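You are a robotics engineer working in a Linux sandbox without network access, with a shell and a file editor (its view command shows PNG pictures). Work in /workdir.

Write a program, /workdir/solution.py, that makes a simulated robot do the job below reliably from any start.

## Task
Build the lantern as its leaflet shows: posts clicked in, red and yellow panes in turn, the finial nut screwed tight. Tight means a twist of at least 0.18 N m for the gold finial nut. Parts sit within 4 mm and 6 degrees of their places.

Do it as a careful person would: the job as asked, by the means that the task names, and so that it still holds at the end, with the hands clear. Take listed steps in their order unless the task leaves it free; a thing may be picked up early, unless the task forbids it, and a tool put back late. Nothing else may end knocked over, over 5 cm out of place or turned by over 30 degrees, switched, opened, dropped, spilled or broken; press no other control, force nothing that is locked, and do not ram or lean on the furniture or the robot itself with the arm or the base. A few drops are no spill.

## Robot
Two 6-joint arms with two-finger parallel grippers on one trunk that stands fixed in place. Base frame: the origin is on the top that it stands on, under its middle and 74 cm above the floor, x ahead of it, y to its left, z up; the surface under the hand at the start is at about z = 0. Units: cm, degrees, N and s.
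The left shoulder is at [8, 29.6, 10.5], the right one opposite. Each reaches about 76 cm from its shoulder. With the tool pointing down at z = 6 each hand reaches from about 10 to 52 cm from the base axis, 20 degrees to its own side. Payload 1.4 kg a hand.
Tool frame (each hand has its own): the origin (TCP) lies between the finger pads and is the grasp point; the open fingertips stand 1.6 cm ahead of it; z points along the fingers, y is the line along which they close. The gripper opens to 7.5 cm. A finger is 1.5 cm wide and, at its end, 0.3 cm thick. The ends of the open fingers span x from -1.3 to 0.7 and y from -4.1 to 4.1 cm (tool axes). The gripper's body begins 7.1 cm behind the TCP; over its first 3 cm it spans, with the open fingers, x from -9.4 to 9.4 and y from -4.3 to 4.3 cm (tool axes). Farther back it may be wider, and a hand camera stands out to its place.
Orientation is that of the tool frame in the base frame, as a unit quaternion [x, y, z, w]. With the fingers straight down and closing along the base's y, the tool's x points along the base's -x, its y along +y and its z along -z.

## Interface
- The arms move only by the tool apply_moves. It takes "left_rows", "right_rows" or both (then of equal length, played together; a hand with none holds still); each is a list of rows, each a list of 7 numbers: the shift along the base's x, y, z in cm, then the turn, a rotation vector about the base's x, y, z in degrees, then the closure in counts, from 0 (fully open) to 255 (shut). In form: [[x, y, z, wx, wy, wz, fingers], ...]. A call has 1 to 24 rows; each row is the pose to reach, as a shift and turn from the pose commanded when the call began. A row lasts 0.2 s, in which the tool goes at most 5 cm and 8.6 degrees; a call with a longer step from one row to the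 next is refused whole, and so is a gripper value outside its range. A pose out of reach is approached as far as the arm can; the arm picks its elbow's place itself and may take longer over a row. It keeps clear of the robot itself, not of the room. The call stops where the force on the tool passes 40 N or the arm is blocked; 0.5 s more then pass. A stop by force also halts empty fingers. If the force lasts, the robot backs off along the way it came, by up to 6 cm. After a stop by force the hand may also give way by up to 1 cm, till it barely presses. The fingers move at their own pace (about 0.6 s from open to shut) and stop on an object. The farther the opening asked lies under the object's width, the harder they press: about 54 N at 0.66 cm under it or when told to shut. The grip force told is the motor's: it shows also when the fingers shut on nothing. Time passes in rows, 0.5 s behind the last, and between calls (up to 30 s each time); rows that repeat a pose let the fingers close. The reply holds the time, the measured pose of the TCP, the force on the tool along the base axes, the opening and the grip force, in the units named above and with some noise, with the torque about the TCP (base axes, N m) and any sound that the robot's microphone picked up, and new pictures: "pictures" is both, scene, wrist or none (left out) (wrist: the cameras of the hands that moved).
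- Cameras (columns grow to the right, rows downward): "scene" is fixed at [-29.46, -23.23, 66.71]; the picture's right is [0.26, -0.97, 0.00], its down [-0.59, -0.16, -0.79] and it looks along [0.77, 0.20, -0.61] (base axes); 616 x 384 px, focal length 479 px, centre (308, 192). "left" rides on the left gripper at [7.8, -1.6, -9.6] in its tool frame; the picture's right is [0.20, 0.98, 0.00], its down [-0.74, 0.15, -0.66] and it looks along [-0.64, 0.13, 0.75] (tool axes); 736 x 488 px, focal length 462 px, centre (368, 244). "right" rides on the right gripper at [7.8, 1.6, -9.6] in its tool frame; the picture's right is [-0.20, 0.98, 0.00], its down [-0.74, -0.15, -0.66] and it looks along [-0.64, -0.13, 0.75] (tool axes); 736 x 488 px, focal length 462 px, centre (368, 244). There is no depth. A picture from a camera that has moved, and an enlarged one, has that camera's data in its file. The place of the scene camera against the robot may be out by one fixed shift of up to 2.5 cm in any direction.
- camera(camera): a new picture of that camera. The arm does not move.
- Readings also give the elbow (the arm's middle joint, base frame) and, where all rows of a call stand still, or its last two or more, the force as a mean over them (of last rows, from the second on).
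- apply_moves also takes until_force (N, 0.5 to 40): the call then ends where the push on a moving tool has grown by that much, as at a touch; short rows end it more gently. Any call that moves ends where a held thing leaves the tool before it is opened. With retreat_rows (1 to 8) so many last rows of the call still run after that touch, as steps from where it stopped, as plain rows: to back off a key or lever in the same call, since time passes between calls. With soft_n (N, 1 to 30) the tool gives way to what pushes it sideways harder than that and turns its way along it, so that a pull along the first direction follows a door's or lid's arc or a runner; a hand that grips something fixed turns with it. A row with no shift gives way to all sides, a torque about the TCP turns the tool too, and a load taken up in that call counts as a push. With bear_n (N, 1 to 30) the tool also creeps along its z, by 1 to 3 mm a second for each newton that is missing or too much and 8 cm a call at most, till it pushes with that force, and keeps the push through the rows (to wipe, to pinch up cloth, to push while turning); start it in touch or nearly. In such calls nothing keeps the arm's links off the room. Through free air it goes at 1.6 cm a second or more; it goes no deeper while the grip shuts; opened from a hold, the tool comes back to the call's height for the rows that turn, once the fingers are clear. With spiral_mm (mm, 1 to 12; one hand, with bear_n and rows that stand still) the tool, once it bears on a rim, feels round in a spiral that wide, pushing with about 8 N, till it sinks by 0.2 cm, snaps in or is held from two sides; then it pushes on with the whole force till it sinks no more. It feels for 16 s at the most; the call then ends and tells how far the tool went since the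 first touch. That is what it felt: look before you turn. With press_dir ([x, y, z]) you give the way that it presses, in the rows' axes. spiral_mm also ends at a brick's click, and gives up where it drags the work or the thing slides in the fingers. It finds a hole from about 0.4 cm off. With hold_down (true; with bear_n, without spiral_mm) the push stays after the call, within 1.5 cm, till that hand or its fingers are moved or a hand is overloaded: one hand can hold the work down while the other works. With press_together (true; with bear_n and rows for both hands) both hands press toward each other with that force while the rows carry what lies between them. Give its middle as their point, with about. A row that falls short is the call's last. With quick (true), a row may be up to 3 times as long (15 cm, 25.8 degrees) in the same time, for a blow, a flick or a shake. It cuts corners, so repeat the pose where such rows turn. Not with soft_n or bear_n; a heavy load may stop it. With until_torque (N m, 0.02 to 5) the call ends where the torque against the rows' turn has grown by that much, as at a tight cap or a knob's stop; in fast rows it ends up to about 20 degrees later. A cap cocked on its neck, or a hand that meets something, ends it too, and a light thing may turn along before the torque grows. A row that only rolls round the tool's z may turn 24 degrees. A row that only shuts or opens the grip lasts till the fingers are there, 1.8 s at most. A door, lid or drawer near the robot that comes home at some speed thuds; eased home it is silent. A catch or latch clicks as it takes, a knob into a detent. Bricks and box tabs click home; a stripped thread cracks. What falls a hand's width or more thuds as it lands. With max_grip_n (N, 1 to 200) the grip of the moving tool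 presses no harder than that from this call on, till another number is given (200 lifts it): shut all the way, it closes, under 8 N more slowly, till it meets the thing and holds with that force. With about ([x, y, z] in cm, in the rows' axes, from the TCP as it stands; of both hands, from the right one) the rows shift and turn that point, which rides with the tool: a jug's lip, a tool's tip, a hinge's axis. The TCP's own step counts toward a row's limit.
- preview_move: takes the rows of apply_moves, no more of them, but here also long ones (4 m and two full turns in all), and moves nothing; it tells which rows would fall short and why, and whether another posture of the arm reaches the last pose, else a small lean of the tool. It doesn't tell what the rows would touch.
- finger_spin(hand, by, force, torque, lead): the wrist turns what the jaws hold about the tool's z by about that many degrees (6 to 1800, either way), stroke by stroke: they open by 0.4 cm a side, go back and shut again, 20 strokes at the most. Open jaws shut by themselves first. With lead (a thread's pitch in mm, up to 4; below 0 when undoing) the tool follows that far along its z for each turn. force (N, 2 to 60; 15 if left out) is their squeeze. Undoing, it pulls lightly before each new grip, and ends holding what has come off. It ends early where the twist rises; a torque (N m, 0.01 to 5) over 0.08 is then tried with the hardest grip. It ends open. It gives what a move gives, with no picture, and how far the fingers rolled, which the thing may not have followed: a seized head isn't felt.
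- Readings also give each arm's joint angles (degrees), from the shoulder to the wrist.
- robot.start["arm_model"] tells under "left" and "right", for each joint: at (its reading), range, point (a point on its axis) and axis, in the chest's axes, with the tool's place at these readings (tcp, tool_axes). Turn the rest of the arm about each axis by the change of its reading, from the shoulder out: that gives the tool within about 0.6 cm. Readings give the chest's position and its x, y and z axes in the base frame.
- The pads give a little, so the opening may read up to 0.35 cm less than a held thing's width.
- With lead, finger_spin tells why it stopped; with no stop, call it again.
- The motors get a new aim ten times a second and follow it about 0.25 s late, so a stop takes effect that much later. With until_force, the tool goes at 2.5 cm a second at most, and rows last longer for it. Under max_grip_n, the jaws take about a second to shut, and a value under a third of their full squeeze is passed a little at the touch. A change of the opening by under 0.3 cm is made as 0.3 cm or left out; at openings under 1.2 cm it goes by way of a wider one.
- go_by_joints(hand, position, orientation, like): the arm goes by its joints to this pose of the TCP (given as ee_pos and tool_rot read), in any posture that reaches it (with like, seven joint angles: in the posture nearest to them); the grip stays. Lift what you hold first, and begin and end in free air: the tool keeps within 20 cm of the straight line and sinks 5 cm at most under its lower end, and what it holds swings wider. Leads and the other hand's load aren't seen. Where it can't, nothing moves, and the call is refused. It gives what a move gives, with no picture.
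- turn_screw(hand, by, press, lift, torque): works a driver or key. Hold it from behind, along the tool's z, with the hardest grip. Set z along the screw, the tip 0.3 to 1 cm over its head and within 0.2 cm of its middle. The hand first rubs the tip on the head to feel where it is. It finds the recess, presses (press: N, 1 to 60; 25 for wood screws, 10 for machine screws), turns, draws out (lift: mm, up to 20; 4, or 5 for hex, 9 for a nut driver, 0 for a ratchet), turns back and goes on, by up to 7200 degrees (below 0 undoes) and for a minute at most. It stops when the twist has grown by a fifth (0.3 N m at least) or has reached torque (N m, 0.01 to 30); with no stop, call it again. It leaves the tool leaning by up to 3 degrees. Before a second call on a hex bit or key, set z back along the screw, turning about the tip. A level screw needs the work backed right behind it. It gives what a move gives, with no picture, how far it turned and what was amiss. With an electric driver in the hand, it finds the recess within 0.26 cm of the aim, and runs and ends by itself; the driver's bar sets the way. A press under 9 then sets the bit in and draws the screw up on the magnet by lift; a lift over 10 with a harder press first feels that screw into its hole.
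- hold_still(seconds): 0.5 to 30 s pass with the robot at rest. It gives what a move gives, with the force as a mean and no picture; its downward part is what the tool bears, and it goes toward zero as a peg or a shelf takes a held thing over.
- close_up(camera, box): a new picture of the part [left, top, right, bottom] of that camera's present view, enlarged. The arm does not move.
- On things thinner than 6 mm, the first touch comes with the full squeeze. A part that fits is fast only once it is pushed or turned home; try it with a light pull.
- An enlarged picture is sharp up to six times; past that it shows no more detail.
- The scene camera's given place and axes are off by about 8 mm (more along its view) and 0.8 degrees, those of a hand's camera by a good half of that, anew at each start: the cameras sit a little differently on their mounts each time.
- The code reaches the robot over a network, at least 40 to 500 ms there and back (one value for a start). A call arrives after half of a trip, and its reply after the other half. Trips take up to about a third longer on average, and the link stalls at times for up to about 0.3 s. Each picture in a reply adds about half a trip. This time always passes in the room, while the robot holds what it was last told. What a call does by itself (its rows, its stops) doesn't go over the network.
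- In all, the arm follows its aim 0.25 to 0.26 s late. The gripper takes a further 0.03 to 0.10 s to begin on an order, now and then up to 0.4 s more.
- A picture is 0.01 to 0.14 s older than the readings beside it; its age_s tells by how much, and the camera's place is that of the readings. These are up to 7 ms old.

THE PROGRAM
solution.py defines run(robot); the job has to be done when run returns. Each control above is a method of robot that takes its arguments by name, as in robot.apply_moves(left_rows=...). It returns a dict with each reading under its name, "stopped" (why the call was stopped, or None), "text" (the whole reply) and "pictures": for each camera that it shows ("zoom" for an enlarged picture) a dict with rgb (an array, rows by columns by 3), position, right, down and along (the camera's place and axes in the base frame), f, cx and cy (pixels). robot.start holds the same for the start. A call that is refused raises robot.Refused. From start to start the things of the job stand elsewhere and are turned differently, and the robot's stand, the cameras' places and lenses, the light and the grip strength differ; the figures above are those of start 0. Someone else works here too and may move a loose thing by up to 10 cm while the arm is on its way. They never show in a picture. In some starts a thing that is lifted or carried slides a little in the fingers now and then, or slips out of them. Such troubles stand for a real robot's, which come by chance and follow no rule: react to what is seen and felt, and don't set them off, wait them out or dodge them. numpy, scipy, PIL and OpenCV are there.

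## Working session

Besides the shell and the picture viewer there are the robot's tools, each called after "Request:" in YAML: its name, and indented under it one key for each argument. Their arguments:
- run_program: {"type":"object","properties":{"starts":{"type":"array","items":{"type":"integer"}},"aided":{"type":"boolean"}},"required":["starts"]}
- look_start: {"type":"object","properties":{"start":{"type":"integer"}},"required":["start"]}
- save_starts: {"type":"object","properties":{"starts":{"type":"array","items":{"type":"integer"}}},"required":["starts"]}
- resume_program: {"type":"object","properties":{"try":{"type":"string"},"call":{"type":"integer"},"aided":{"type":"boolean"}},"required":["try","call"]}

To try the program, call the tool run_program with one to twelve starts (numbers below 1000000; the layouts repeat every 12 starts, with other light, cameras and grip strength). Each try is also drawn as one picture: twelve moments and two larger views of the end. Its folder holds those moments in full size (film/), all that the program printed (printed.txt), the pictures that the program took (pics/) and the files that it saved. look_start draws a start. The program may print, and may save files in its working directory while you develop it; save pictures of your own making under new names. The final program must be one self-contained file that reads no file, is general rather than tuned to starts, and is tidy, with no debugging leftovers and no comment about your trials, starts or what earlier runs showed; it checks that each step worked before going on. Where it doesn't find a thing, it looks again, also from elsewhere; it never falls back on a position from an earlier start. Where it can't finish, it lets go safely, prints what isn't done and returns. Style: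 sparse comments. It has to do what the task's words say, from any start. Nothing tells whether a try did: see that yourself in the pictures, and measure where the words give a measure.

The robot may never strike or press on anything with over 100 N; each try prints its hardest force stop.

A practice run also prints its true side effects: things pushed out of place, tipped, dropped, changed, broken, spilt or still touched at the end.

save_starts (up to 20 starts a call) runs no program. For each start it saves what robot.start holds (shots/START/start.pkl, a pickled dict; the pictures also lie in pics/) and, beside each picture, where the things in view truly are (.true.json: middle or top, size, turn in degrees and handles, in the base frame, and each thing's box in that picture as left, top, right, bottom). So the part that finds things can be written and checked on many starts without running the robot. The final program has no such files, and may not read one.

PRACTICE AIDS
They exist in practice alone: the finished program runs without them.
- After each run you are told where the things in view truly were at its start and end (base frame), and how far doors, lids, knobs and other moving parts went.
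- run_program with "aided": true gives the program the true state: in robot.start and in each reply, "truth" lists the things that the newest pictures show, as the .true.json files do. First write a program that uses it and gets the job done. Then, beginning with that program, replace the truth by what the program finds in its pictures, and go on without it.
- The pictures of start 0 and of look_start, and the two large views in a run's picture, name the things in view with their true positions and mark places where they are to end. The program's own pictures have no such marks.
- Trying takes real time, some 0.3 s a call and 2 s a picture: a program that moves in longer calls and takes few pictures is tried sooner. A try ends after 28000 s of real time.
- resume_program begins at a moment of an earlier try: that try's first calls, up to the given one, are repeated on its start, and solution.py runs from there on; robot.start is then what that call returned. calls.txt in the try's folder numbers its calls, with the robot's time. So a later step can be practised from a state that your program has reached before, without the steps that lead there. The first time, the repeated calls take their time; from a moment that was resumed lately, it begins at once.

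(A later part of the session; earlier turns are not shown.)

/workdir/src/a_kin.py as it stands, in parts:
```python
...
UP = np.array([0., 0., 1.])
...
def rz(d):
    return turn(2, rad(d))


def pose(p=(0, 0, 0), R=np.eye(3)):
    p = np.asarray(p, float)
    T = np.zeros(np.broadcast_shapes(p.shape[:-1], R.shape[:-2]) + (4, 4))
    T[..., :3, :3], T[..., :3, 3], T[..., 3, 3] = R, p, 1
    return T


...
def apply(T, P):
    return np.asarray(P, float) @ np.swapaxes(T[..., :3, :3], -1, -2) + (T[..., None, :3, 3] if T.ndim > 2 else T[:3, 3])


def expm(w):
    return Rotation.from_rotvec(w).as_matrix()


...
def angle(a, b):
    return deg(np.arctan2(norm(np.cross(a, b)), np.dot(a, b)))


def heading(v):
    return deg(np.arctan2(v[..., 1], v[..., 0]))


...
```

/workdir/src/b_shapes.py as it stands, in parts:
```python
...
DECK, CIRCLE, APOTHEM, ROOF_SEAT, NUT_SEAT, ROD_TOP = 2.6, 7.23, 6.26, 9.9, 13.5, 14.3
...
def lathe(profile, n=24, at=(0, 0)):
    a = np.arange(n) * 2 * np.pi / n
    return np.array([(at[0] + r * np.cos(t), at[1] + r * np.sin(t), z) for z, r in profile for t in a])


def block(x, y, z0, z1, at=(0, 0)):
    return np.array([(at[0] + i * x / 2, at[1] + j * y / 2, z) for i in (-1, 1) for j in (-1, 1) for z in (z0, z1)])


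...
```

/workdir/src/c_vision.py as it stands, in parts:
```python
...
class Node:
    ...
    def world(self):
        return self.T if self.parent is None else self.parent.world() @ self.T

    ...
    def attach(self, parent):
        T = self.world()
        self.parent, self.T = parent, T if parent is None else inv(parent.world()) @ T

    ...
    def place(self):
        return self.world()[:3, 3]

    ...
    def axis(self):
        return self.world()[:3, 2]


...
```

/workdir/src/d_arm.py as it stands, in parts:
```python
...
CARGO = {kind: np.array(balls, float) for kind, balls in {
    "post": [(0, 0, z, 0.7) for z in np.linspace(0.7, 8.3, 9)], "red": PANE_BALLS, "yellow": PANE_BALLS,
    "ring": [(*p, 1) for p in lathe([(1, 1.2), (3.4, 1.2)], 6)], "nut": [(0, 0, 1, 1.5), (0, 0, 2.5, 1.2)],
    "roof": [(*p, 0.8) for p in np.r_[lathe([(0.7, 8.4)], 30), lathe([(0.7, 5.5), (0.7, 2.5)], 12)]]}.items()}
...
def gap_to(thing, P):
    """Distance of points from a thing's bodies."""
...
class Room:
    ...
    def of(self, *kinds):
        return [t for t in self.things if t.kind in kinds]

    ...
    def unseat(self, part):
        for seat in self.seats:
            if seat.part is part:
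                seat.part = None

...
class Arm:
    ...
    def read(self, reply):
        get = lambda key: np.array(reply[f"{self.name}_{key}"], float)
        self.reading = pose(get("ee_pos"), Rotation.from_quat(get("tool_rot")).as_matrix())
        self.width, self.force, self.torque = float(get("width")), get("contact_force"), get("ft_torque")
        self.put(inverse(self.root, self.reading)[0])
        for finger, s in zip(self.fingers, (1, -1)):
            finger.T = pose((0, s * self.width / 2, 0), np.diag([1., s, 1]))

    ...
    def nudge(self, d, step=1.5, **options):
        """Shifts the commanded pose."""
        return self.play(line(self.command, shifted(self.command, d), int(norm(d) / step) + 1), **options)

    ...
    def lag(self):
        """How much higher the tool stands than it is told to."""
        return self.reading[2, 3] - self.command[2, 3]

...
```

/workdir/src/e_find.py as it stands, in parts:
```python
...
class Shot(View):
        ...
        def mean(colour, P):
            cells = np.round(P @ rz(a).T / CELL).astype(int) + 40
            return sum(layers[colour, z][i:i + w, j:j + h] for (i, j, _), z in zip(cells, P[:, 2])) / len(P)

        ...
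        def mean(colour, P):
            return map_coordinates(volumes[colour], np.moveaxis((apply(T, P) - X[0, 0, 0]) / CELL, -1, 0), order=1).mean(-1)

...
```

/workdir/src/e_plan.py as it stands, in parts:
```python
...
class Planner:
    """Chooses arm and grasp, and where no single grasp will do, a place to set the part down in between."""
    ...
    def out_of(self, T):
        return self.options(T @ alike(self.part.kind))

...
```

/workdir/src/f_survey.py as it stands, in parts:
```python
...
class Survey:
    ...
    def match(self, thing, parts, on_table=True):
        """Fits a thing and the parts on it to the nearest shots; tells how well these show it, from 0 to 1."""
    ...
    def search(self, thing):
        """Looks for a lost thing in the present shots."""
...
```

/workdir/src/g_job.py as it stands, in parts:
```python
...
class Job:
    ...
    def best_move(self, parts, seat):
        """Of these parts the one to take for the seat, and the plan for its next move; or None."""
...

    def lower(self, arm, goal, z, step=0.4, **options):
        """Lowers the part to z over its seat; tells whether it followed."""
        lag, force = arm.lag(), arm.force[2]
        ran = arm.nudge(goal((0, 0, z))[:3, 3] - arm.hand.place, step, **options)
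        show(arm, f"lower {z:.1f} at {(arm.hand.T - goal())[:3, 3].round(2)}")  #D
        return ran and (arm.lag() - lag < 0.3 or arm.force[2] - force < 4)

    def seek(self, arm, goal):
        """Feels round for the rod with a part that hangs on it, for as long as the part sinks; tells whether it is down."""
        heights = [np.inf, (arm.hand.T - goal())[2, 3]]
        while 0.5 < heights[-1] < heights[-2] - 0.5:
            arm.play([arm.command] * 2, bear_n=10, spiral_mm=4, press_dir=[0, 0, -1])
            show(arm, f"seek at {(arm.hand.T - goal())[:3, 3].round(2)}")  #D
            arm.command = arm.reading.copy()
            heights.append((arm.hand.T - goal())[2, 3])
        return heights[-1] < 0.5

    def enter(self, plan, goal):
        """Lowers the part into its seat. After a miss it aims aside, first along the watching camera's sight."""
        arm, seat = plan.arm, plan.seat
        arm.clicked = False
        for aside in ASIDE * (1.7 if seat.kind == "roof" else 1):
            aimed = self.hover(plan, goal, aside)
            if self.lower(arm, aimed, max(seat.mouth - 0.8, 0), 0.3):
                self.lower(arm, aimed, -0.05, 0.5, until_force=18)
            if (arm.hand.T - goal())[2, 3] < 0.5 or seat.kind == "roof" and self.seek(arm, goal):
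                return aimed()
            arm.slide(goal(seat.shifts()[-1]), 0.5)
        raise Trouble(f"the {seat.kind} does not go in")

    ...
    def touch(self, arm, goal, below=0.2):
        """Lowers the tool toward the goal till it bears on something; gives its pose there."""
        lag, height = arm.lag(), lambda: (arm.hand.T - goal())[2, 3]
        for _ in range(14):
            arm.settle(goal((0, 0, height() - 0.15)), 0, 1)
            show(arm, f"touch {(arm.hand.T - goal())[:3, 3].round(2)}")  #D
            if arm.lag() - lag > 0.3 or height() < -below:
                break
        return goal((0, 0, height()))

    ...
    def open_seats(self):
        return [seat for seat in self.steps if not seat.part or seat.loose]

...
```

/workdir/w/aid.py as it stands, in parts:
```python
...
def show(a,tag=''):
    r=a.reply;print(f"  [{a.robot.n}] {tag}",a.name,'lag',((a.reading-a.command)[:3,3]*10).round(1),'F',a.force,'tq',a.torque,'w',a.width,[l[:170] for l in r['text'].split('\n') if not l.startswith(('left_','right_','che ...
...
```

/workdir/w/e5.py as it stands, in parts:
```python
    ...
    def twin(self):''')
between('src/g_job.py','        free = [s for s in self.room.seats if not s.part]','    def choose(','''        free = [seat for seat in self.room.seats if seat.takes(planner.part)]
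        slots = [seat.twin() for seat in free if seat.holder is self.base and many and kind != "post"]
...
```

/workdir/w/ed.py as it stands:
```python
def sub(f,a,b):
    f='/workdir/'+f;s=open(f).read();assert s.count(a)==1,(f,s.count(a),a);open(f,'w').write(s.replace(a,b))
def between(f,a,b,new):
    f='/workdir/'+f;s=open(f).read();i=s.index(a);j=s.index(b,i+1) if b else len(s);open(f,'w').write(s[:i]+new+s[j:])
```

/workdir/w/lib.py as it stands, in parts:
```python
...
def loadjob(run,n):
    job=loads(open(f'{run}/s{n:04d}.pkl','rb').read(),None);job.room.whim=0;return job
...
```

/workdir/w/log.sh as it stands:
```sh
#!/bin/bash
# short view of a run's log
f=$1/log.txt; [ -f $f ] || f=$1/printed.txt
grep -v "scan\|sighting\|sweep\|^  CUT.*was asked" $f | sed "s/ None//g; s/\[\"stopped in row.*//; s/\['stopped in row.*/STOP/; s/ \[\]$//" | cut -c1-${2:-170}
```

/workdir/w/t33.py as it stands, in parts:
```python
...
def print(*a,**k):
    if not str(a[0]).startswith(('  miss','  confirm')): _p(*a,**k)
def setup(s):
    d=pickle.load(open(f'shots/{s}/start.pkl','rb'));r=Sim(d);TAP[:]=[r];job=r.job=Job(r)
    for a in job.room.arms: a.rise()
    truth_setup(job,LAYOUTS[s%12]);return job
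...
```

```bash
cd /workdir && python3 -c "import mujoco; print(mujoco.__version__)"; cat w/t33.py; cat w/dev.py | head -40
```

```text
3.10.0
# dry run with a perfect robot and no vision
exec(open('w/lib.py').read())
import sys;exec(open('w/layout_table.py').read())
class Done(Exception): pass
class Sim(Fake):
    def __init__(s,start):
        s.start=start;s.last={k:v for k,v in start.items() if k!='pictures'};s.n=0;s.t=0;s.truth=None;s.offline=1;s.pics=0;s.strokes=0
    def apply_moves(s,left_rows=None,right_rows=None,**o):
        name='left' if left_rows else 'right';rows=np.array(left_rows or right_rows);s.n+=1;s.t+=.2*len(rows)+.8;r=s.last=dict(s.last,stopped=None,text='',time=s.t)
        R0=Rotation.from_quat(r[name+'_tool_rot']).as_matrix();P=pose(np.array(r[name+'_ee_pos'])+rows[:,:3],expm(rad(rows[:,3:6]))@R0)
        A=np.r_[pose(r[name+'_ee_pos'],R0)[None],P];st=np.array([apart(a,b) for a,b in zip(A,A[1:])]).max(0)
        assert st[0]<5 and st[1]<8.6,st
        arm=getattr(s.job.room,name);room=inverse(arm.root,P)[1]
        if room.min()<-1.5: print('  REACH',name,room.min().round(1),traceback.extract_stack()[-4].name,traceback.extract_stack()[-3].name)
        r[name+'_ee_pos']=P[-1,:3,3];r[name+'_tool_rot']=Rotation.from_matrix(P[-1,:3,:3]).as_quat()
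        w=7.5*(1-rows[-1,6]/255)
        if rows[-1,6]==255 and 'max_grip_n' in o and s.job.plan: w=s.job.plan.hold.width
        elif rows[-1,6]==255: w=r[name+'_width'] if arm.closure==255 and getattr(arm,'was',0)==255 else 0
        arm.was=rows[-1,6];r[name+'_width']=w
        if traceback.extract_stack()[-4].name=='press': r['text']='heard: snap'
        if 'until_torque' in o:
            s.strokes+=1;r[name+'_ft_torque']=[0,0,.5*(s.strokes>3)]
            if s.strokes>3: r['text']='the torque grew';r['stopped']='x';r[name+'_ee_pos']=P[0,:3,3];r[name+'_tool_rot']=Rotation.from_matrix(P[0,:3,:3]).as_quat()
        return r
class Good:
    def support(s,*a): return 1,100
Job.fix=lambda *a,**k:Good();show=peek=nut_hook=checkpoint=on_cut=lambda *a:0;true_of=lambda *a:0
Survey.review=lambda s:0
_lag=Arm.lag
Arm.lag=lambda a:-1 if a.robot.strokes==1 else _lag(a)
_p=print
def print(*a,**k):
    if not str(a[0]).startswith(('  miss','  confirm')): _p(*a,**k)
def setup(s):
    d=pickle.load(open(f'shots/{s}/start.pkl','rb'));r=Sim(d);TAP[:]=[r];job=r.job=Job(r)
    for a in job.room.arms: a.rise()
    truth_setup(job,LAYOUTS[s%12]);return job
if __name__=='__main__':
  for s in map(int,sys.argv[1:]):
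    print('== layout',s);t0=time.time()
    try: job=setup(s);job.build()
    except Exception: traceback.print_exc(file=sys.stdout)
    print('cpu',round(time.time()-t0),'calls',job.robot.n,'t',round(job.robot.t),flush=True)
import pickle,json,glob
from PIL import Image
def loadpng(png):
    p=json.load(open(png[:-3]+'json'));p={k:np.array(v) if isinstance(v,list) else v for k,v in p.items()};p['rgb']=np.array(Image.open(png).convert('RGB'));return p
def campose(p):
    return pose(p['position'],Rotation.from_matrix(np.array([p['right'],p['down'],p['along']]).T).as_matrix())
def draw(fit,view,S=1,gamma=.8):
    im=(255*(np.clip(view.rgb,0,255)/255)**gamma).astype(np.uint8);im=cv2.resize(im,None,fx=S,fy=S,interpolation=cv2.INTER_CUBIC)
    for o,goal,value,reach,noise in fit.jobs:
        if o.view is not view: continue
        uv=view.project(o.points())[0];miss=goal-(uv*o.normal).sum(1)[:,None]
        hit=((np.abs(miss)<2.5*noise[:,None])&(value>.25)).any(1)
        for u,h in zip(uv,hit):
            cv2.circle(im,tuple(np.round(((u+.5)*S-.5)*8).astype(int)),8,(0,255,0) if h else (0,0,255),-1,cv2.LINE_AA,3)
    return im
def grid(ims,cols,fn,sc=1):
    h=max(i.shape[0] for i in ims);w=max(i.shape[1] for i in ims);rows=-(-len(ims)//cols)
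    m=np.zeros((rows*h,cols*w,3),np.uint8)
    for k,i in enumerate(ims): m[k//cols*h:k//cols*h+i.shape[0],k%cols*w:k%cols*w+i.shape[1]]=i
    if sc!=1: m=cv2.resize(m,None,fx=sc,fy=sc,interpolation=cv2.INTER_AREA)
    Image.fromarray(m).save(fn)
def truth_nodes(things):
    out=[]
    for t in things:
        n=t['name'];c=np.array(t['centre']);R=rz(t['yaw'])
        k={'lantern base':'base','lantern roof':'roof','lantern post':'post','red lantern pane':'red','yellow lantern pane':'yellow','ring light':'ring','gold finial nut':'nut'}.get(n)
        if k and k!='nut': out.append(Node(k,pose([c[0],c[1],t['foot_top_z'][0]],R)))
    return out
```

```bash
cd /workdir && cat > w/t60.py <<'E'
import sys
exec(open('w/lib.py').read())
for run,n in (('4',820),('9',818),('21',695),('25',861)):
    job=loadjob('runs/036_start'+run,n);room=job.room
    seat=job.open_seats()[0];parts=[p for p in room.of(seat.kind) if p not in [s.part for s in job.steps]]
    print('==',run,seat.kind,[(p.place.round(1),p.axis.round(2),p.T[:3,0].round(2)) for p in parts],[t.kind for t in room.lost])
    p=parts[0];pl=Planner(room,p)
    for t in room.things:
        if t is not p:
            g=(gap_to(t,apply(p.T,CARGO[p.kind][:,:3]))-CARGO[p.kind][:,3]).min()
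            if g<3: print('   near',t.kind,t.place.round(1),round(g,2))
    for whim in (0,1):
        room.whim=whim;picks=pl.out_of(p.world())
        print([(a.name[0],pl.holds.index(h),int(np.isfinite(s).sum()),round(s.max(),1)) for (a,h),(s,_) in picks.items()])
    room.whim=0;t0=time.time();m=job.best_move([p],seat);print(m and (m[1].score,m[1].seat.node.place),time.time()-t0)
E
python3 w/t60.py
```

```text
== 4 red [(array([ 49.1, -21.1,   2.9]), array([ 0.87,  0.45, -0.2 ]), array([-0.45,  0.89,  0.07]))] []
   near roof [ 47.8 -16.2   0. ] -0.72
[('l', 0, 0, -inf), ('l', 1, 0, -inf), ('l', 2, 0, -inf), ('l', 3, 0, -inf), ('l', 4, 0, -inf), ('r', 0, 0, -inf), ('r', 1, 0, -inf), ('r', 2, 0, -inf), ('r', 3, 0, -inf), ('r', 4, 0, -inf)]
[('l', 0, 0, -inf), ('l', 1, 0, -inf), ('l', 2, 0, -inf), ('l', 3, 0, -inf), ('l', 4, 0, -inf), ('r', 0, 0, -inf), ('r', 1, 0, -inf), ('r', 2, 0, -inf), ('r', 3, 0, -inf), ('r', 4, 0, -inf)]
None 5.958303451538086
== 9 red [(array([ 36.8, -20.7,   1.2]), array([ 0.92, -0.39, -0.01]), array([ 0.34,  0.8 , -0.51]))] []
   near pane rack [ 32.5 -32.2  -0. ] -0.01
   near roof [ 47.9 -10.   -0.1] 2.66
[('l', 0, 0, -inf), ('l', 1, 0, -inf), ('l', 2, 0, -inf), ('l', 3, 0, -inf), ('l', 4, 0, -inf), ('r', 0, 0, -inf), ('r', 1, 0, -inf), ('r', 2, 0, -inf), ('r', 3, 0, -inf), ('r', 4, 0, -inf)]
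[('l', 0, 0, -inf), ('l', 1, 0, -inf), ('l', 2, 0, -inf), ('l', 3, 0, -inf), ('l', 4, 0, -inf), ('r', 0, 0, -inf), ('r', 1, 0, -inf), ('r', 2, 0, -inf), ('r', 3, 0, -inf), ('r', 4, 0, -inf)]
None 5.3163676261901855
== 21 red [(array([ 23.4, -23.8,   2.4]), array([ 1.  , -0.09, -0.01]), array([ 0.09,  1.  , -0.  ]))] []
   near pane rack [ 32.5 -31.5   0. ] -0.11
   near yellow [ 32.7 -27.3   0.5] 0.39
[('l', 0, 0, -inf), ('l', 1, 0, -inf), ('l', 2, 0, -inf), ('l', 3, 0, -inf), ('l', 4, 0, -inf), ('r', 0, 0, -inf), ('r', 1, 0, -inf), ('r', 2, 0, -inf), ('r', 3, 0, -inf), ('r', 4, 0, -inf)]
[('l', 0, 0, -inf), ('l', 1, 0, -inf), ('l', 2, 0, -inf), ('l', 3, 0, -inf), ('l', 4, 0, -inf), ('r', 0, 0, -inf), ('r', 1, 0, -inf), ('r', 2, 0, -inf), ('r', 3, 0, -inf), ('r', 4, 0, -inf)]
None 5.536673307418823
== 25 post [(array([36.5, -8.1,  0.7]), array([ 0.9 ,  0.43, -0.  ]), array([-0., -0., -1.]))] []
   near roof [ 47.4 -13.5   0. ] -0.36
[('l', 0, 0, -inf), ('l', 1, 0, -inf), ('r', 0, 0, -inf), ('r', 1, 0, -inf)]
[('l', 0, 0, -inf), ('l', 1, 0, -inf), ('r', 0, 0, -inf), ('r', 1, 0, -inf)]
None 25.358410596847534
```

```bash
cd /workdir && w/log.sh runs/036_start31 200 | awk '/Setback: test drop/{c++} c>=2' | grep -v "print\|press at\|watch" | head -75
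```

```text
Setback: test drop
  review base 0.87 [0.  0.1] [1.  0.9 0.5 0.6 0.9]
  review pane rack 0.95 [0.3 0.2] [1.  0.9 1.  0.9 1.  0.9 0.9]
  review post rack 0.94 [0.2 0.4] [1.]
  review roof 0.94 [0.2 0.1] [0.9]
  review nut 0.79 [0.2 0.8] [1.]
  review post 0.51 [0.4 0. ] [0.6]
  seat post [39.78 11.82  0.83] 0.13720498854283045
  seat post [33.09 13.87  0.83] 0.23938193100030247
  seat post [26.4  15.93  0.83] 0.24703529272634236
  seat post [41.84 18.51  0.82] 0.1501603189228295
  seat post [35.15 20.56  0.82] 0.16031143031699055
  seat post [28.46 22.62  0.82] 0.15605541923937818
  seat post [31.18 -8.22  1.4 ]
  seat post [37.28 -4.34  1.4 ]
FOUND post [34.1  8.2  0.7] tilt 90 head 150 ([34.5, 7.7, 0.7], 59.0, 90)
  seat post [39.78 11.82  0.83] 0.13720498854283045
  seat post [33.09 13.87  0.83] 0.23938193100030247
  seat post [26.4  15.93  0.83] 0.24703529272634236
  seat post [41.84 18.51  0.82] 0.1501603189228295
  seat post [35.15 20.56  0.82] 0.16031143031699055
  seat post [28.46 22.62  0.82] 0.15605541923937818
  seat post [31.18 -8.22  1.4 ]
  seat post [37.28 -4.34  1.4 ]
FOUND post [34.2  8.1  0.7] tilt 90 head 150 ([34.5, 7.7, 0.7], 59.0, 90)
CHECKPOINT 336 t=717
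Setback: no way to grasp the post and bring it in
  review base 0.88 [0.1 0.1] [0.9 0.8 0.6 0.6 0.7 0.9]
  review pane rack 0.96 [0.1 0. ] [1.  1.  1.  0.9 1.  1.  1. ]
  review post rack 0.95 [0.2 0.2] [1.]
  review roof 0.88 [0.  0.2] [0.9]
  review nut 0.69 [0.2 1.5]
  review post 0.9 [0.  0.1] [1.]
  review post 0.9 [0.1 0. ] [1.]
CHECKPOINT 357 t=802
Setback: no way to grasp the post and bring it in
  review base 0.86 [0.1 0.1] [0.9 0.8 0.3 0.6 0.7 0.9]
  review pane rack 0.96 [0.1 0.1] [1.  0.9 0.9 1.  1.  1.  1. ]
  review post rack 0.66 [0.1 0. ] [0.7]
  review roof 0.9 [0.1 0. ] [0.9]
  review nut 0.67 [0.4 1.7]
  review post 0.71 [0.2 0. ]
  review post 0.78 [0.2 0. ] [1.]
  seat post [39.79 11.81  0.84] 0.14527462502380195
  seat post [33.1  13.89  0.84] 0.13779346945743495
  seat post [26.42 15.97  0.85] 0.1440054369657972
  seat post [41.86 18.5   0.84] 0.115127648690161
  seat post [35.18 20.57  0.84] 0.13392068704641366
  seat post [28.5  22.65  0.84] 0.10250202990517979
  seat post [30.66  6.11  1.36] 0.2990793963290044
  seat post [31.3  -8.34  1.38] 0.17575274205157684
  seat post [37.39 -4.45  1.38] 0.09086304103324241
  heap post [35.28 17.53  1.89] [0.82 0.71]
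FOUND post [34.7 16.9  2.6] tilt 89 head 136 ([34.5, 7.7, 0.7], 59.0, 90)
CHECKPOINT 388 t=909
POST DETOUR [26.4 16.   0.8] -9.3 left lean 44.0 45.0
  [392] fix post: 0.86:108 all 0.86:108 palm(3.3,0.1) post(2.4,0.2)
  [394] fix post: 0.86:109 all 0.86:109 palm(0.7,0.1) post(0.7,0.2)
  [396] touch [ 0.12 -0.04  0.34] left lag [-0.6 -0.5  0. ] F [-0.6  0.3  2.1] tq [ 0.01  0.09 -0.01] w 3.4
  [397] touch [-0.02  0.07  0.19] left lag [-0.8  0.2  0. ] F [0.4 0.  0.9] tq [0.02 0.09 0.04] w 3.4
  [398] touch [-0.05 -0.02  0.06] left lag [-1.3 -0.   0.3] F [2.5 1.  1.8] tq [0.06 0.09 0.  ] w 3.4
  [399] touch [-0.06 -0.02 -0.01] left lag [-1.9 -0.2  1.2] F [-4.6  4.6 12. ] tq [0.25 0.07 0.12] w 3.37
  [400] touch [-0.04  0.   -0.08] left lag [-2.3 -0.1  1.9] F [-10.3   4.6  16.1] tq [0.35 0.06 0.2 ] w 3.37
  [401] touch [-0.05 -0.04 -0.19] left lag [-2.8 -0.5  2.2] F [-11.2   6.8  14.8] tq [ 0.23 -0.05  0.15] w 3.37
  [402] touch [-0.08 -0.02 -0.32] left lag [-3.6 -0.7  2.3] F [-10.    5.2  18.7] tq [0.35 0.04 0.25] w 3.37
  [403] closed left lag [3.4 0.  5.1] F [-5.1  4.2 10.8] tq [0.16 0.21 0.06] w 1.22
  [406] glance post rack: 0.99:95/0.63:43 all 0.88:138 palm(4.8,0.6) post(3.3,1.7) post rack(0.5,0.1)
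  [410] fix post rack: 0.99:118/0.85:47 all 0.95:165 | 0.89:43/0.73:41 all 0.81:84 palm(2.0,0.8) palm(1.4,0.9) post(5.2,0.4) post rack(0.3,0.1)
  [416] fix post rack: 1.00:117/0.84:45 all 0.96:162 | 0.87:44/0.94:38 all 0.90:83 palm(1.2,0.2) palm(1.3,0.1) post(2.3,0.4) post rack(0.1,0.1)
  miss [0.37 0.38] ([-0.7, 0.5, 0.1], [27.1, 15.5, 6.5], -135.0, 0)
  [419] fix post rack: 1.00:116/0.86:45 all 0.96:161 | 0.87:44/0.95:40 all 0.91:84 palm(0.2,0.1) palm(0.5,0.1) post(0.2,0.1) post rack(0.1,0.1)
  miss [0.11 0.09] ([-0.6, 0.4, 0.1], [27.1, 15.5, 6.7], -135.0, 0)
  [422] lower 0.4 at [0.01 0.09 0.58] left lag [-1.   0.6  0.9] F [-0.3  1.  -0.2] tq [0.   0.06 0.02] w 1.22
  [423] lower -0.1 at [0.   0.03 0.01] left lag [-1.1  0.9  1.4] F [-0.1  1.1  3.5] tq [-0.01  0.11  0.  ] w 1.22
  [427] fix post rack: 0.97:94 all 0.93:142 | 0.88:44 all 0.93:90 palm(2.3,0.2) palm(2.2,0.3) post rack(0.7,0.2)
```

```bash
cd /workdir
grep -h -A1 "lower 10.9" runs/0{28,31,33,35,36}_start*/log.txt runs/0{28,31}_start*/printed.txt 2>/dev/null | grep "lower" | sed 's/tq.*w / w /' | cut -c1-120 | paste - - | awk '{$1="";print}' | sed 's/lower//g' | cut -c1-210
```

```text
  10.9 at [ 0.06 0.02 10.9 ] left lag [ 1.2 -0.1 0.4] F [ 4.3 -5.4 1.8] w 3.81 [] [71]  -0.1 at [-0.1 -0.04 0.29] left lag [ 1.1 -1.9 3.9] F [-0.7 -1.1 0.5] w 3.81 []
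  10.9 at [ 0.07 -0.03 10.98] left lag [ 0.8 2. -0.2] F [ 1.9 -1.6 1.2] w 3.92 [] [68]  -0.1 at [-0.04 -0.11 0.16] left lag [0.7 0.4 2.1] F [-0.3 -0.7 3.7] w 3.92 []
  10.9 at [ 0.02 -0.07 10.91] right lag [-0.6 -1. 0.7] F [ 1.2 2.2 -1.1] w 4.03 [] [122]  -0.1 at [0.1 0.03 0.16] right lag [ 0.3 -1. 2.9] F [-2.3 0.4 7.6] w 4.03 []
  10.9 at [-0.01 -0.06 11.08] right lag [-1.3 0.7 1.3] F [1.1 1.9 2. ] w 3.75 [] [111]  -0.1 at [-0.09 0.14 0.12] right lag [-1.9 2.8 3. ] F [-4.2 3.7 6.9] w 3.75 []
  10.9 at [ 0.14 0.04 11.02] right lag [-0.1 -1.4 1.5] F [1.7 0.7 2. ] w 4.03 [] [69]  -0.1 at [0.19 0.21 0.21] right lag [0.6 0. 4.1] F [ 0.3 -0.7 7.2] w 4.03 []
  10.9 at [-0.01 -0.02 10.92] left lag [-0.3 1.2 -0.4] F [ 3.5 -3.7 0.6] w 3.94 [] [74]  -0.1 at [-0.06 -0.06 0.3 ] left lag [-0.2 -0.4 3.3] F [ 0.3 -1.1 1.9] w 3.91 []
  10.9 at [-0.01 0. 11.04] left lag [1.1 1. 0.4] F [ 3.6 -3.6 1.6] w 3.98 [] [72]  -0.1 at [-0.02 -0.12 0.35] left lag [ 1.8 -1.3 4.4] F [ 0.3 -1.2 2.1] w 3.98 []
  10.9 at [ 0.03 -0.03 10.95] right lag [-0.3 0.1 1. ] F [ 3. -0.1 1.5] w 4.03 [] [108]  -0.1 at [-0.06 0.03 0.15] right lag [-0.7 0.5 3.1] F [-2.1 -1.1 0.5] w 4.03 []
  10.9 at [ 0.38 -0.14 11.7 ] right lag [ 3.3 -0.9 8.9] F [-0.1 3. 8.4] w 4.0 [] [88]  10.9 at [ 0.47 -0.19 11.76] right lag [ 4.2 -0.5 9.9] F [-1.5 -1.1 8.1] w 4.0 []
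  10.9 at [ 0.05 -0.04 10.99] right lag [-0.8 1.4 0.8] F [0.5 0.1 1.6] w 4.0 [] [100]  -0.1 at [0.16 0.05 0.15] right lag [-0. 0.9 3.3] F [0.6 4. 3.3] w 4.0 []
  10.9 at [ 0.07 -0.09 10.99] left lag [0. 1.8 1.9] F [ 1. -0.2 1.2] w 4.0 [] [72]  10.9 at [-0.04 -0.03 10.86] left lag [-1. 1. 2.] F [ 1.6 -4.6 0.7] w 3.99 []
  -0.1 at [ 0.02 -0.15 0.18] left lag [-0.7 -0.6 4.3] F [-0.5 -0.3 1.6] w 3.99 [] [73]  10.9 at [-0.02 0.02 11.03] left lag [-0.6 2.1 -1.1] F [ 1.2 -2.2 1.4] w 4.0 []
  -0.1 at [-0.02 -0.02 0.06] left lag [-0.6 1.6 0.1] F [-1.2 -0.5 2.2] w 4.0 [] [73]  10.9 at [-0.1 -0.09 10.84] right lag [-0.1 -1.9 2.1] F [ 1.6 -0.2 1.3] w 4.01 []
  -0.1 at [-0.02 0.08 0.2 ] right lag [ 0.4 -0.9 4.7] F [ 0. -0.8 2.1] w 4.01 [] [95]  10.9 at [-0.09 -0.03 10.89] right lag [-0.5 -0.9 3.4] F [3.2 0. 1. ] w 4.0 []
  -0.1 at [0.1 0.21 0.11] right lag [-0.2 0.9 5.3] F [ 0.5 -1.2 6.6] w 4.0 [] [78]  10.9 at [-0.14 0.06 10.97] left lag [-0.1 -0.4 0.6] F [ 5.8 -5.4 1.7] w 3.97 []
  -0.1 at [-0.05 0.05 0.25] left lag [-0.4 -0.1 3.7] F [-1. 0. 0.] w 3.97 [] [70]  10.9 at [ 0.08 -0.12 10.98] left lag [-1.1 0.5 1.8] F [ 1.8 -2.3 0.9] w 3.96 []
  -0.1 at [ 0.13 -0.27 0.12] left lag [ 0.2 -2.1 3.4] F [ 0. -0.7 3. ] w 3.96 [] [69]  10.9 at [-0.03 0. 11.01] right lag [-0.6 -0.4 2. ] F [ 1.7 -0.3 2. ] w 3.74 []
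  -0.1 at [0.15 0.19 0.15] right lag [-0.2 0.9 4.2] F [-0.6 -1.6 6.1] w 3.77 [] [72]  10.9 at [-0.07 -0.06 10.89] left lag [-0.2 1.3 -0.1] F [ 4.4 -3.2 0. ] w 4.0 []
  -0.1 at [-0.01 -0.13 0.43] left lag [ 0.6 -1. 4.7] F [-0.5 -1.4 2.5] w 4.0 [] [72]  10.9 at [ 0.12 0.05 10.97] right lag [-0.6 -0.6 0.8] F [1. 3.5 0.3] w 4.03 []
  -0.1 at [0.05 0.25 0.05] right lag [-0.8 1.1 2.2] F [-0.1 3.3 4.2] w 4.03 [] [70]  10.9 at [ 0.06 0.03 11. ] left lag [-1.6 1.1 -0.1] F [ 3. -4. 2.2] w 3.91 []
  -0.1 at [ 0.01 -0.12 0.12] left lag [-1.2 -0.6 1.9] F [-1.4 -1.7 1.4] w 3.91 [] [73]  10.9 at [ 0.18 -0.02 11.06] left lag [ 0.4 -1.4 1.3] F [ 1.1 -3.8 1.8] w 3.74 []
  -0.1 at [-0.11 -0.1 0.23] left lag [ 0.1 -3.8 4.4] F [ 0.7 -0.4 1.7] w 3.74 [] [71]  10.9 at [-0. 0.06 10.97] right lag [-0.8 0.6 2.2] F [2.5 0.3 1.1] w 4.03 []
  -0.1 at [0.03 0.08 0.17] right lag [-0. 1.8 4.4] F [ 0.1 -0.7 5.6] w 4.03 [] [106]  10.9 at [-0.01 0.03 10.88] right lag [ 0.3 -0.2 0.8] F [0.1 2.2 1.1] w 3.89 []
  -0.1 at [-0.12 0.07 0.06] right lag [-0.5 1.6 1.9] F [-2.6 1.9 4.4] w 3.89 [] [113]  10.9 at [ 0.06 0.11 10.89] left lag [ 1.2 1. -0.4] F [ 1.6 -3.5 1.4] w 4.03 []
  -0.1 at [-0.09 0.01 0.15] left lag [0.5 0.7 1.9] F [-2.1 3.7 -1.8] w 4.03 [] [71]  10.9 at [-0.29 -0.19 11.76] left lag [-1.1 -0.6 6.8] F [ 2.8 -0.8 5.4] w 3.82 []
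  -0.1 at [-0.35 -0.34 0.12] left lag [-4.6 -4. 8.4] F [-2.5 -2.1 2.3] w 3.76 [] [105]  10.9 at [ 0.07 0.05 11.1 ] left lag [-0.7 0.9 2.6] F [-0.4 -2.8 1.3] w 3.9 []
  -0.1 at [-0.05 -0.06 0.12] left lag [-0.8 -1.2 4.4] F [-2.8 -1.6 6.3] w 3.9 [] [71]  10.9 at [-0. -0.08 10.94] right lag [-0.2 -1.6 0.9] F [1.4 1. 1.8] w 3.99 []
  -0.1 at [-0.08 0.09 0.11] right lag [-0.4 -0.5 2.5] F [-0.7 -1. 5.5] w 3.99 [] [94]  10.9 at [ 0.07 -0.06 10.96] right lag [ 1. -1.1 2.5] F [ 2.1 -0.5 0.9] w 4.03 []
  -0.1 at [-0. 0.2 0.12] right lag [0.5 0.8 4.5] F [-0.2 -2.5 7.7] w 4.03 [] [131]  10.9 at [ 0.02 0.06 10.77] left lag [-0.9 0.5 0.3] F [ 1.8 -5.8 2.6] w 4.03 []
  -0.1 at [-0.16 -0.08 0.22] left lag [-2.1 -1.4 3. ] F [ 0.1 -0.4 2.2] w 4.03 [] [73]  10.9 at [ 0.4 -0.18 11.66] right lag [ 2.4 -1.1 8.8] F [-1.6 0.5 7.8] w 4.02 []
  10.9 at [ 0.43 -0.23 11.69] right lag [ 2.1 -0.8 8.8] F [-0.4 1.5 7.5] w 4.02 [] [100]  10.9 at [-0.01 -0.02 10.97] right lag [-1.8 0.3 1.6] F [1.6 2.3 1.7] w 4.02 []
  -0.1 at [0.11 0.05 0.08] right lag [-1.4 0. 3.7] F [-2.6 2.1 3.4] w 4.0 [] [73]  10.9 at [ 0. -0.02 10.98] left lag [-1.5 0. -0.2] F [ 0.8 -3.1 1.5] w 3.94 []
  -0.1 at [-0.01 -0.25 0.1 ] left lag [-1.6 -2.7 1.4] F [-0.9 -2.8 2.7] w 3.94 [] [75]  10.9 at [-0.07 -0.03 10.82] right lag [ 0. 0.1 -0.1] F [1.8 2.6 1.8] w 3.96 []
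  -0.1 at [-0.11 0.1 0.11] right lag [-0.7 1.8 1.4] F [-1.7 2.9 5.3] w 3.96 [] [66]  10.9 at [ 0.17 0. 10.89] right lag [-0.6 0.2 2.6] F [1.7 0.6 0.3] w 4.03 []
  -0.1 at [0.14 0.24 0.21] right lag [0.2 2.3 5.1] F [ 0.6 -1. 6.3] w 4.04 [] [73]  10.9 at [-0.04 0.04 11. ] left lag [1.3 0.2 1.3] F [-3.6 2.8 -2.6] w 4.02 []
  -0.1 at [-0.15 -0.17 0.43] left lag [ 0.5 -2.2 6.3] F [-0.3 -1.6 1.8] w 4.02 []
```

```bash
cd /workdir && cat > w/t61.py <<'E'
import glob,re,collections,numpy as np
H=collections.defaultdict(list)
for f in glob.glob('runs/03[3-6]_start*/log.txt'):
    L=open(f).read().split('\n');kind=None
    for i,l in enumerate(L):
        m=re.match(r'(POST|RED|YELLOW|ROOF|RING|NUT) (DETOUR)?',l)
        if m: kind=m.group(1).replace('YELLOW','RED')
        m=re.search(r'lower (\S+) at \[([^\]]*)\].*lag \[([^\]]*)\] F \[([^\]]*)\]',l)
        if m:
            z=float(m.group(1));p=[float(x) for x in m.group(2).split()];F=[float(x) for x in m.group(4).split()]
            nxt='lower -0.1' in L[i+1];H[kind,z].append((p[2]-z,F[2],nxt))
for k,v in sorted(H.items()):
    v=np.array(v);b=np.arange(-.3,1.6,.1)
    print(k,len(v))
    for name,s in (('went on',v[:,2]>0),('other  ',v[:,2]==0)):
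        if s.any(): print('   ',name,' '.join('%3d'%x for x in np.histogram(np.clip(v[s,0],-.29,1.49),b)[0]))
print('            ',' '.join('%3d'%x for x in np.arange(-3,15)))
E
python3 w/t61.py
```

```text
Traceback (most recent call last):
  File "/workdir/w/t61.py", line 12, in <module>
    for k,v in sorted(H.items()):
               ~~~~~~^^^^^^^^^^^
TypeError: '<' not supported between instances of 'NoneType' and 'str'
```

```bash
cd /workdir && sed -i 's/kind=None/kind="?"/' w/t61.py && python3 w/t61.py
```

```text
('?', -0.1) 25
    other     0   5   5   2   4   1   4   2   1   0   1   0   0   0   0   0   0   0
('NUT', -0.1) 27
    other     0   4   7   6   4   5   0   0   1   0   0   0   0   0   0   0   0   0
('POST', -0.1) 143
    other     0   0   0   7  38  92   4   1   0   0   0   0   0   0   0   0   0   1
('POST', 0.4) 152
    went on   3  15  27  50  31   7   2   0   0   0   0   0   0   0   0   0   0   0
    other     0   0   0   0   0   0   3   2   5   6   1   0   0   0   0   0   0   0
('RED', -0.1) 119
    other     0   0   0  36  76   6   1   0   0   0   0   0   0   0   0   0   0   0
('RED', 0.7) 161
    went on   1   1  15  54  44   3   1   0   0   0   0   0   0   0   0   0   0   0
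    other     0   0   0   0   0   0   1   6  16  15   3   1   0   0   0   0   0   0
('RING', -0.1) 28
    other     0   0   1   0   3  15   5   2   1   0   0   0   0   0   0   0   0   1
('RING', 10.9) 28
    went on   0   0   7  10   7   0   0   0   0   0   0   1   0   0   0   0   0   0
    other     0   0   0   1   0   0   0   0   0   0   1   1   0   0   0   0   0   0
('ROOF', -0.1) 13
    other     0   0   0   0   7   2   0   0   0   0   0   1   0   0   0   0   0   3
('ROOF', 2.8) 16
    went on   0   0   1   7   2   0   0   0   0   0   0   0   0   0   0   0   0   0
    other     0   0   1   1   1   0   0   0   0   3   0   0   0   0   0   0   0   0
              -3  -2  -1   0   1   2   3   4   5   6   7   8   9  10  11  12  13  14
```

```bash
cd /workdir && cp -r src w/src_bak13 && cat w/ed.py && cat > /tmp/e1.py <<'E'
exec(open('w/ed.py').read())
between('src/g_job.py','    def lower(self','    def seek(self','''    def lower(self, arm, goal, z, step=0.4, **options):
        """Lowers the part to z over its seat; tells whether it followed."""
        force = arm.force[2]
        ran = arm.nudge(goal((0, 0, z))[:3, 3] - arm.hand.place, step, **options)
        show(arm, f"lower {z:.1f} at {(arm.hand.T - goal())[:3, 3].round(2)}")  #D
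        return ran and (arm.hand.T - goal())[2, 3] - z < (0.45 if arm.force[2] - force < 4 else 0.28)

''')
sub('src/g_job.py','''                self.lower(arm, aimed, -0.05, 0.5, until_force=18)
''','''                for z in (1, -0.05) if seat.kind == "ring" else (-0.05,):
                    self.lower(arm, aimed, z, 0.5, until_force=18)
''')
sub('src/g_job.py','''        lag, height = arm.lag(), lambda: (arm.hand.T - goal())[2, 3]
''','''        lag, force, height = arm.lag(), arm.force[2], lambda: (arm.hand.T - goal())[2, 3]
''')
sub('src/g_job.py','''            if arm.lag() - lag > 0.3 or height() < -below:''','''            if arm.lag() - lag > 0.3 or arm.force[2] - force > 9 or height() < -below:''')
E
python3 /tmp/e1.py; grep -n -A8 "def lower" src/g_job.py; grep -h -B1 -A3 "first turn" runs/035_start20[489]/log.txt | cut -c1-150 | head -30
```

```text
def sub(f,a,b):
    f='/workdir/'+f;s=open(f).read();assert s.count(a)==1,(f,s.count(a),a);open(f,'w').write(s.replace(a,b))
def between(f,a,b,new):
    f='/workdir/'+f;s=open(f).read();i=s.index(a);j=s.index(b,i+1) if b else len(s);open(f,'w').write(s[:i]+new+s[j:])
231:    def lower(self, arm, goal, z, step=0.4, **options):
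232-        """Lowers the part to z over its seat; tells whether it followed."""
233-        force = arm.force[2]
234-        ran = arm.nudge(goal((0, 0, z))[:3, 3] - arm.hand.place, step, **options)
235-        show(arm, f"lower {z:.1f} at {(arm.hand.T - goal())[:3, 3].round(2)}")  #D
236-        return ran and (arm.hand.T - goal())[2, 3] - z < (0.45 if arm.force[2] - force < 4 else 0.28)
237-
238-    def seek(self, arm, goal):
239-        """Feels round for the rod with a part that hangs on it, for as long as the part sinks; tells whether it is down."""
  [730] touch [-0.01  0.01  0.22] right lag [-1.9 -0.4  4.1] F [4.5 1.6 6.3] tq [0.08 0.43 0.03] w 2.53 []
  [731] first turn -60 65 free 0.02 right lag [-0.1 -0.4  1.9] F [-0.3 -4.1 -5.4] tq [0.27 0.15 0.05] w 2.53 []
  [732] pull right lag [-4.1 -2.  -1.8] F [ -4.5  -3.6 -11.8] tq [-0.01 -0.04  0.01] w 2.53 []
  strokes -65 65 [ 36.56 -14.38  14.19]
  [739] turn 130 0 right lag [-4.5 -3.4  3.2] F [-5.8 -4.8  0.3] tq [ 0.35 -0.22  0.06] w 2.51 []
--
  [589] touch [-0.05 -0.03  0.12] right lag [-2.7 -1.1  5.8] F [ 0.2  0.3 13.7] tq [-0.17  0.2   0.02] w 2.53 []
  [590] first turn -60 65 free 0.21 right lag [-0.1  0.4  2.5] F [-0.6 -4.  -3.6] tq [0.03 0.1  0.07] w 2.53 []
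  [591] pull right lag [-3.  -1.5 -0.9] F [ -1.7  -4.1 -13.9] tq [ 0.07 -0.07 -0.01] w 2.53 []
  strokes -65 65 [ 23.35 -10.69  14.12]
  [598] turn 130 0 right lag [-2.4 -4.1  2.2] F [-0.7 -2.6  0.7] tq [ 0.21 -0.14  0.07] w 2.5 []
--
  [660] touch [-0.05  0.04  0.03] right lag [-2.  -2.5  6.4] F [-3.8 -4.1 18.4] tq [ 0.14 -0.01  0.06] w 2.52 []
  [661] first turn -60 65 free 0.27 right lag [-0.8 -0.9  3.6] F [-0.2 -0.2 -0.8] tq [-0.5   0.33  0.09] w 2.52 []
  [662] pull right lag [-4.  -2.6 -0.6] F [ -2.5  -3.5 -13. ] tq [ 0.06 -0.15 -0.04] w 2.52 []
  strokes -65 65 [ 26.48 -14.47  14.03]
  [669] turn 130 0 right lag [-4.5 -4.   3.2] F [-2.5 -5.2 -3.4] tq [ 0.39 -0.21  0.07] w 2.48 []
```

```bash
cd /workdir && cat > /tmp/e1.py <<'E'
exec(open('w/ed.py').read())
sub('src/g_job.py','arm.force[2] - force > 9 or height()','arm.force[2] > max(force, 2) + 9 or height()')
E
python3 /tmp/e1.py
cat > w/phys.py <<'E'
# my own rough physics model of the kit, to see how dropped parts come to lie
import mujoco
def _mesh(name,P): return f'<mesh name="{name}" vertex="{" ".join("%.5f"%x for x in (np.array(P)/100).ravel())}"/>'
MESH={'base':[lathe([(0,9.4),(0.8,9.4)],6),lathe([(0.3,8.95),(DECK,8.95)],6),lathe([(DECK,.38),(ROD_TOP,.38)],12)],
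 'roof':[lathe([(0,9.41),(1.1,9.41),(2.4,1.9)],6),lathe([(2,1.9),(3.6,1.9)],12)],
 'post rack':[block(12,19,0,2)],'pane rack':[block(16,19,0,2)],'nut':[lathe([(0,1.37),(1.44,1.37),(3.7,.5)],12)]}
def _geoms(kind):
    if kind=='post': return '<geom type="cylinder" size=".0067 .039" pos="0 0 .051"/><geom type="cylinder" size=".0044 .006" pos="0 0 .006"/>'
    if kind in('red','yellow'): return '<geom type="box" size=".0253 .00195 .0455" pos="0 0 .0455"/>'
    if kind=='ring': return '<geom type="cylinder" size=".0205 .022" pos="0 0 .022"/>'
    return ''.join(f'<geom type="mesh" mesh="{kind.replace(" ","")}{i}"/>' for i in range(len(MESH[kind])))
def _pq(T): q=Rotation.from_matrix(T[:3,:3]).as_quat();return 'pos="%f %f %f" quat="%f %f %f %f"'%(*T[:3,3]/100,q[3],*q[:3])
class World:
    def __init__(s,room,part):
        s.part=part
        x='<mujoco><option timestep="0.001" cone="elliptic"/><default><geom condim="6" friction="0.6 0.003 0.0003" solref="0.004 0.6" density="700"/></default><asset>'+''.join(_mesh(k.replace(' ','')+str(i),P) for k,v in MESH.items() for i,P in enumerate(v))+'</asset><worldbody><geom type="plane" size="2 2 .1"/>'
        for t in room.things:
            if t is not part: x+=f'<body {_pq(t.world())}>{_geoms(t.kind)}</body>'
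        for t in room.fixed: x+=f'<body {_pq(t.world())}><geom type="cylinder" size=".05 .1"/></body>'
        x+='<body mocap="true" pos="0 0 1"><geom type="box" size=".0065 .0033 .02" pos=".001 0 -.004" priority="1" friction="1 .003 .0001"/></body>'
        x+=f'<body {_pq(part.world())}><freejoint/>{_geoms(part.kind)}</body></worldbody></mujoco>'
        s.m=mujoco.MjModel.from_xml_string(x);s.d=mujoco.MjData(s.m)
    def run(s,t):
        mujoco.mj_step(s.m,s.d,int(t*1000));q=s.d.qpos
        s.part.parent=None;s.part.T=pose(q[:3]*100,Rotation.from_quat([*q[4:7],q[3]]).as_matrix())
    def finger(s,T):
        q=Rotation.from_matrix(T[:3,:3]).as_quat();s.d.mocap_pos[0]=T[:3,3]/100;s.d.mocap_quat[0]=[q[3],*q[:3]]
def scene(s,kind,rng):
    """The job with the last part of this kind dropped on its way."""
    job=setup(s);room=job.room;order=['ring','post','red','yellow']
    mine=room.of(kind);part=mine[rng.integers(len(mine))];start=part.place;room.unseat(part);part.attach(None)
    seats=[x for x in job.steps if x.kind==kind];goal=seats[-1]
    for seat in job.steps:
        if seat is goal: break
        p=[p for p in room.of(seat.kind) if p is not part and p.parent is not job.base][0];room.unseat(p);p.parent,p.T=job.base,seat.node.T.copy();seat.part=p
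    for _ in range(50):
        u=np.clip(rng.uniform(-.15,1.1),0,1);z=(3 if u==0 else 5)+rng.uniform(0,12)*min(1,.2+4*u*(1-u))+(10 if kind=='ring' and u>.7 else 0)
        part.T=pose((start+u*(goal.node.place-start))*(1,1,0)+(*rng.normal(0,.3+12*u*(1-u),2),z),expm(rng.normal(0,.2,3))@rz(rng.uniform(0,360)))
        B=apply(part.T,CARGO[kind][:,:3])
        if min((gap_to(t,B)-CARGO[kind][:,3]).min() for t in room.things if t is not part)>0: break
    w=World(room,part);w.d.qvel[:3]=rng.normal(0,.08,3);w.run(4)
    return job,part,goal
def tell(job,part):
    B=apply(part.T,CARGO[part.kind][:,:3]);near=[t.kind for t in job.room.things+job.room.fixed if t is not part and (gap_to(t,B)-CARGO[part.kind][:,3]).min()<1]
    return f'{part.kind} mid {B.mean(0).round(1)} tilt {angle(part.axis,UP):.0f} head {heading(part.axis):.0f} face {angle(part.T[:3,1],UP):.0f} near {sorted(set(near))}'
E
cat > w/t62.py <<'E'
# sample dropped parts
import sys
__name__='x';exec(open('w/t33.py').read());exec(open('w/phys.py').read())
out=[]
for i in range(120):
    rng=np.random.default_rng(i);kind=('post','red','post','yellow','ring')[i%5];job,part,goal=scene(i%12,kind,rng);print(i,i%12,tell(job,part))
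E
time python3 w/t62.py | cut -c1-120 | sort -k3,3 -s
```

```text
0 0 post mid [25.9 -5.1  0.7] tilt 90 head -24 face 148 near ['base']
2 2 post mid [22.7 12.   0.7] tilt 90 head -111 face 134 near []
5 5 post mid [ 26.8 -13.8  11.5] tilt 0 head 151 face 90 near ['base', 'ring']
1 1 red mid [ 32.1 -40.    2.2] tilt 90 head 159 face 180 near ['pane rack', 'yellow']
4 4 ring mid [16.5 -1.5  2. ] tilt 90 head -55 face 24 near ['base']
3 3 yellow mid [ 42.9 -30.7   2.2] tilt 90 head 174 face 0 near ['pane rack']Traceback (most recent call last):
  File "/workdir/w/t62.py", line 6, in <module>
    rng=np.random.default_rng(i);kind=('post','red','post','yellow','ring')[i%5];job,part,goal=scene(i%12,kind,rng);print(i,i%12,tell(job,part))
                                                                                               ~~~~~^^^^^^^^^^^^^^^
  File "<string>", line 35, in scene
IndexError: list index out of range

real	0m1.727s
user	0m1.656s
sys	0m0.127s
```

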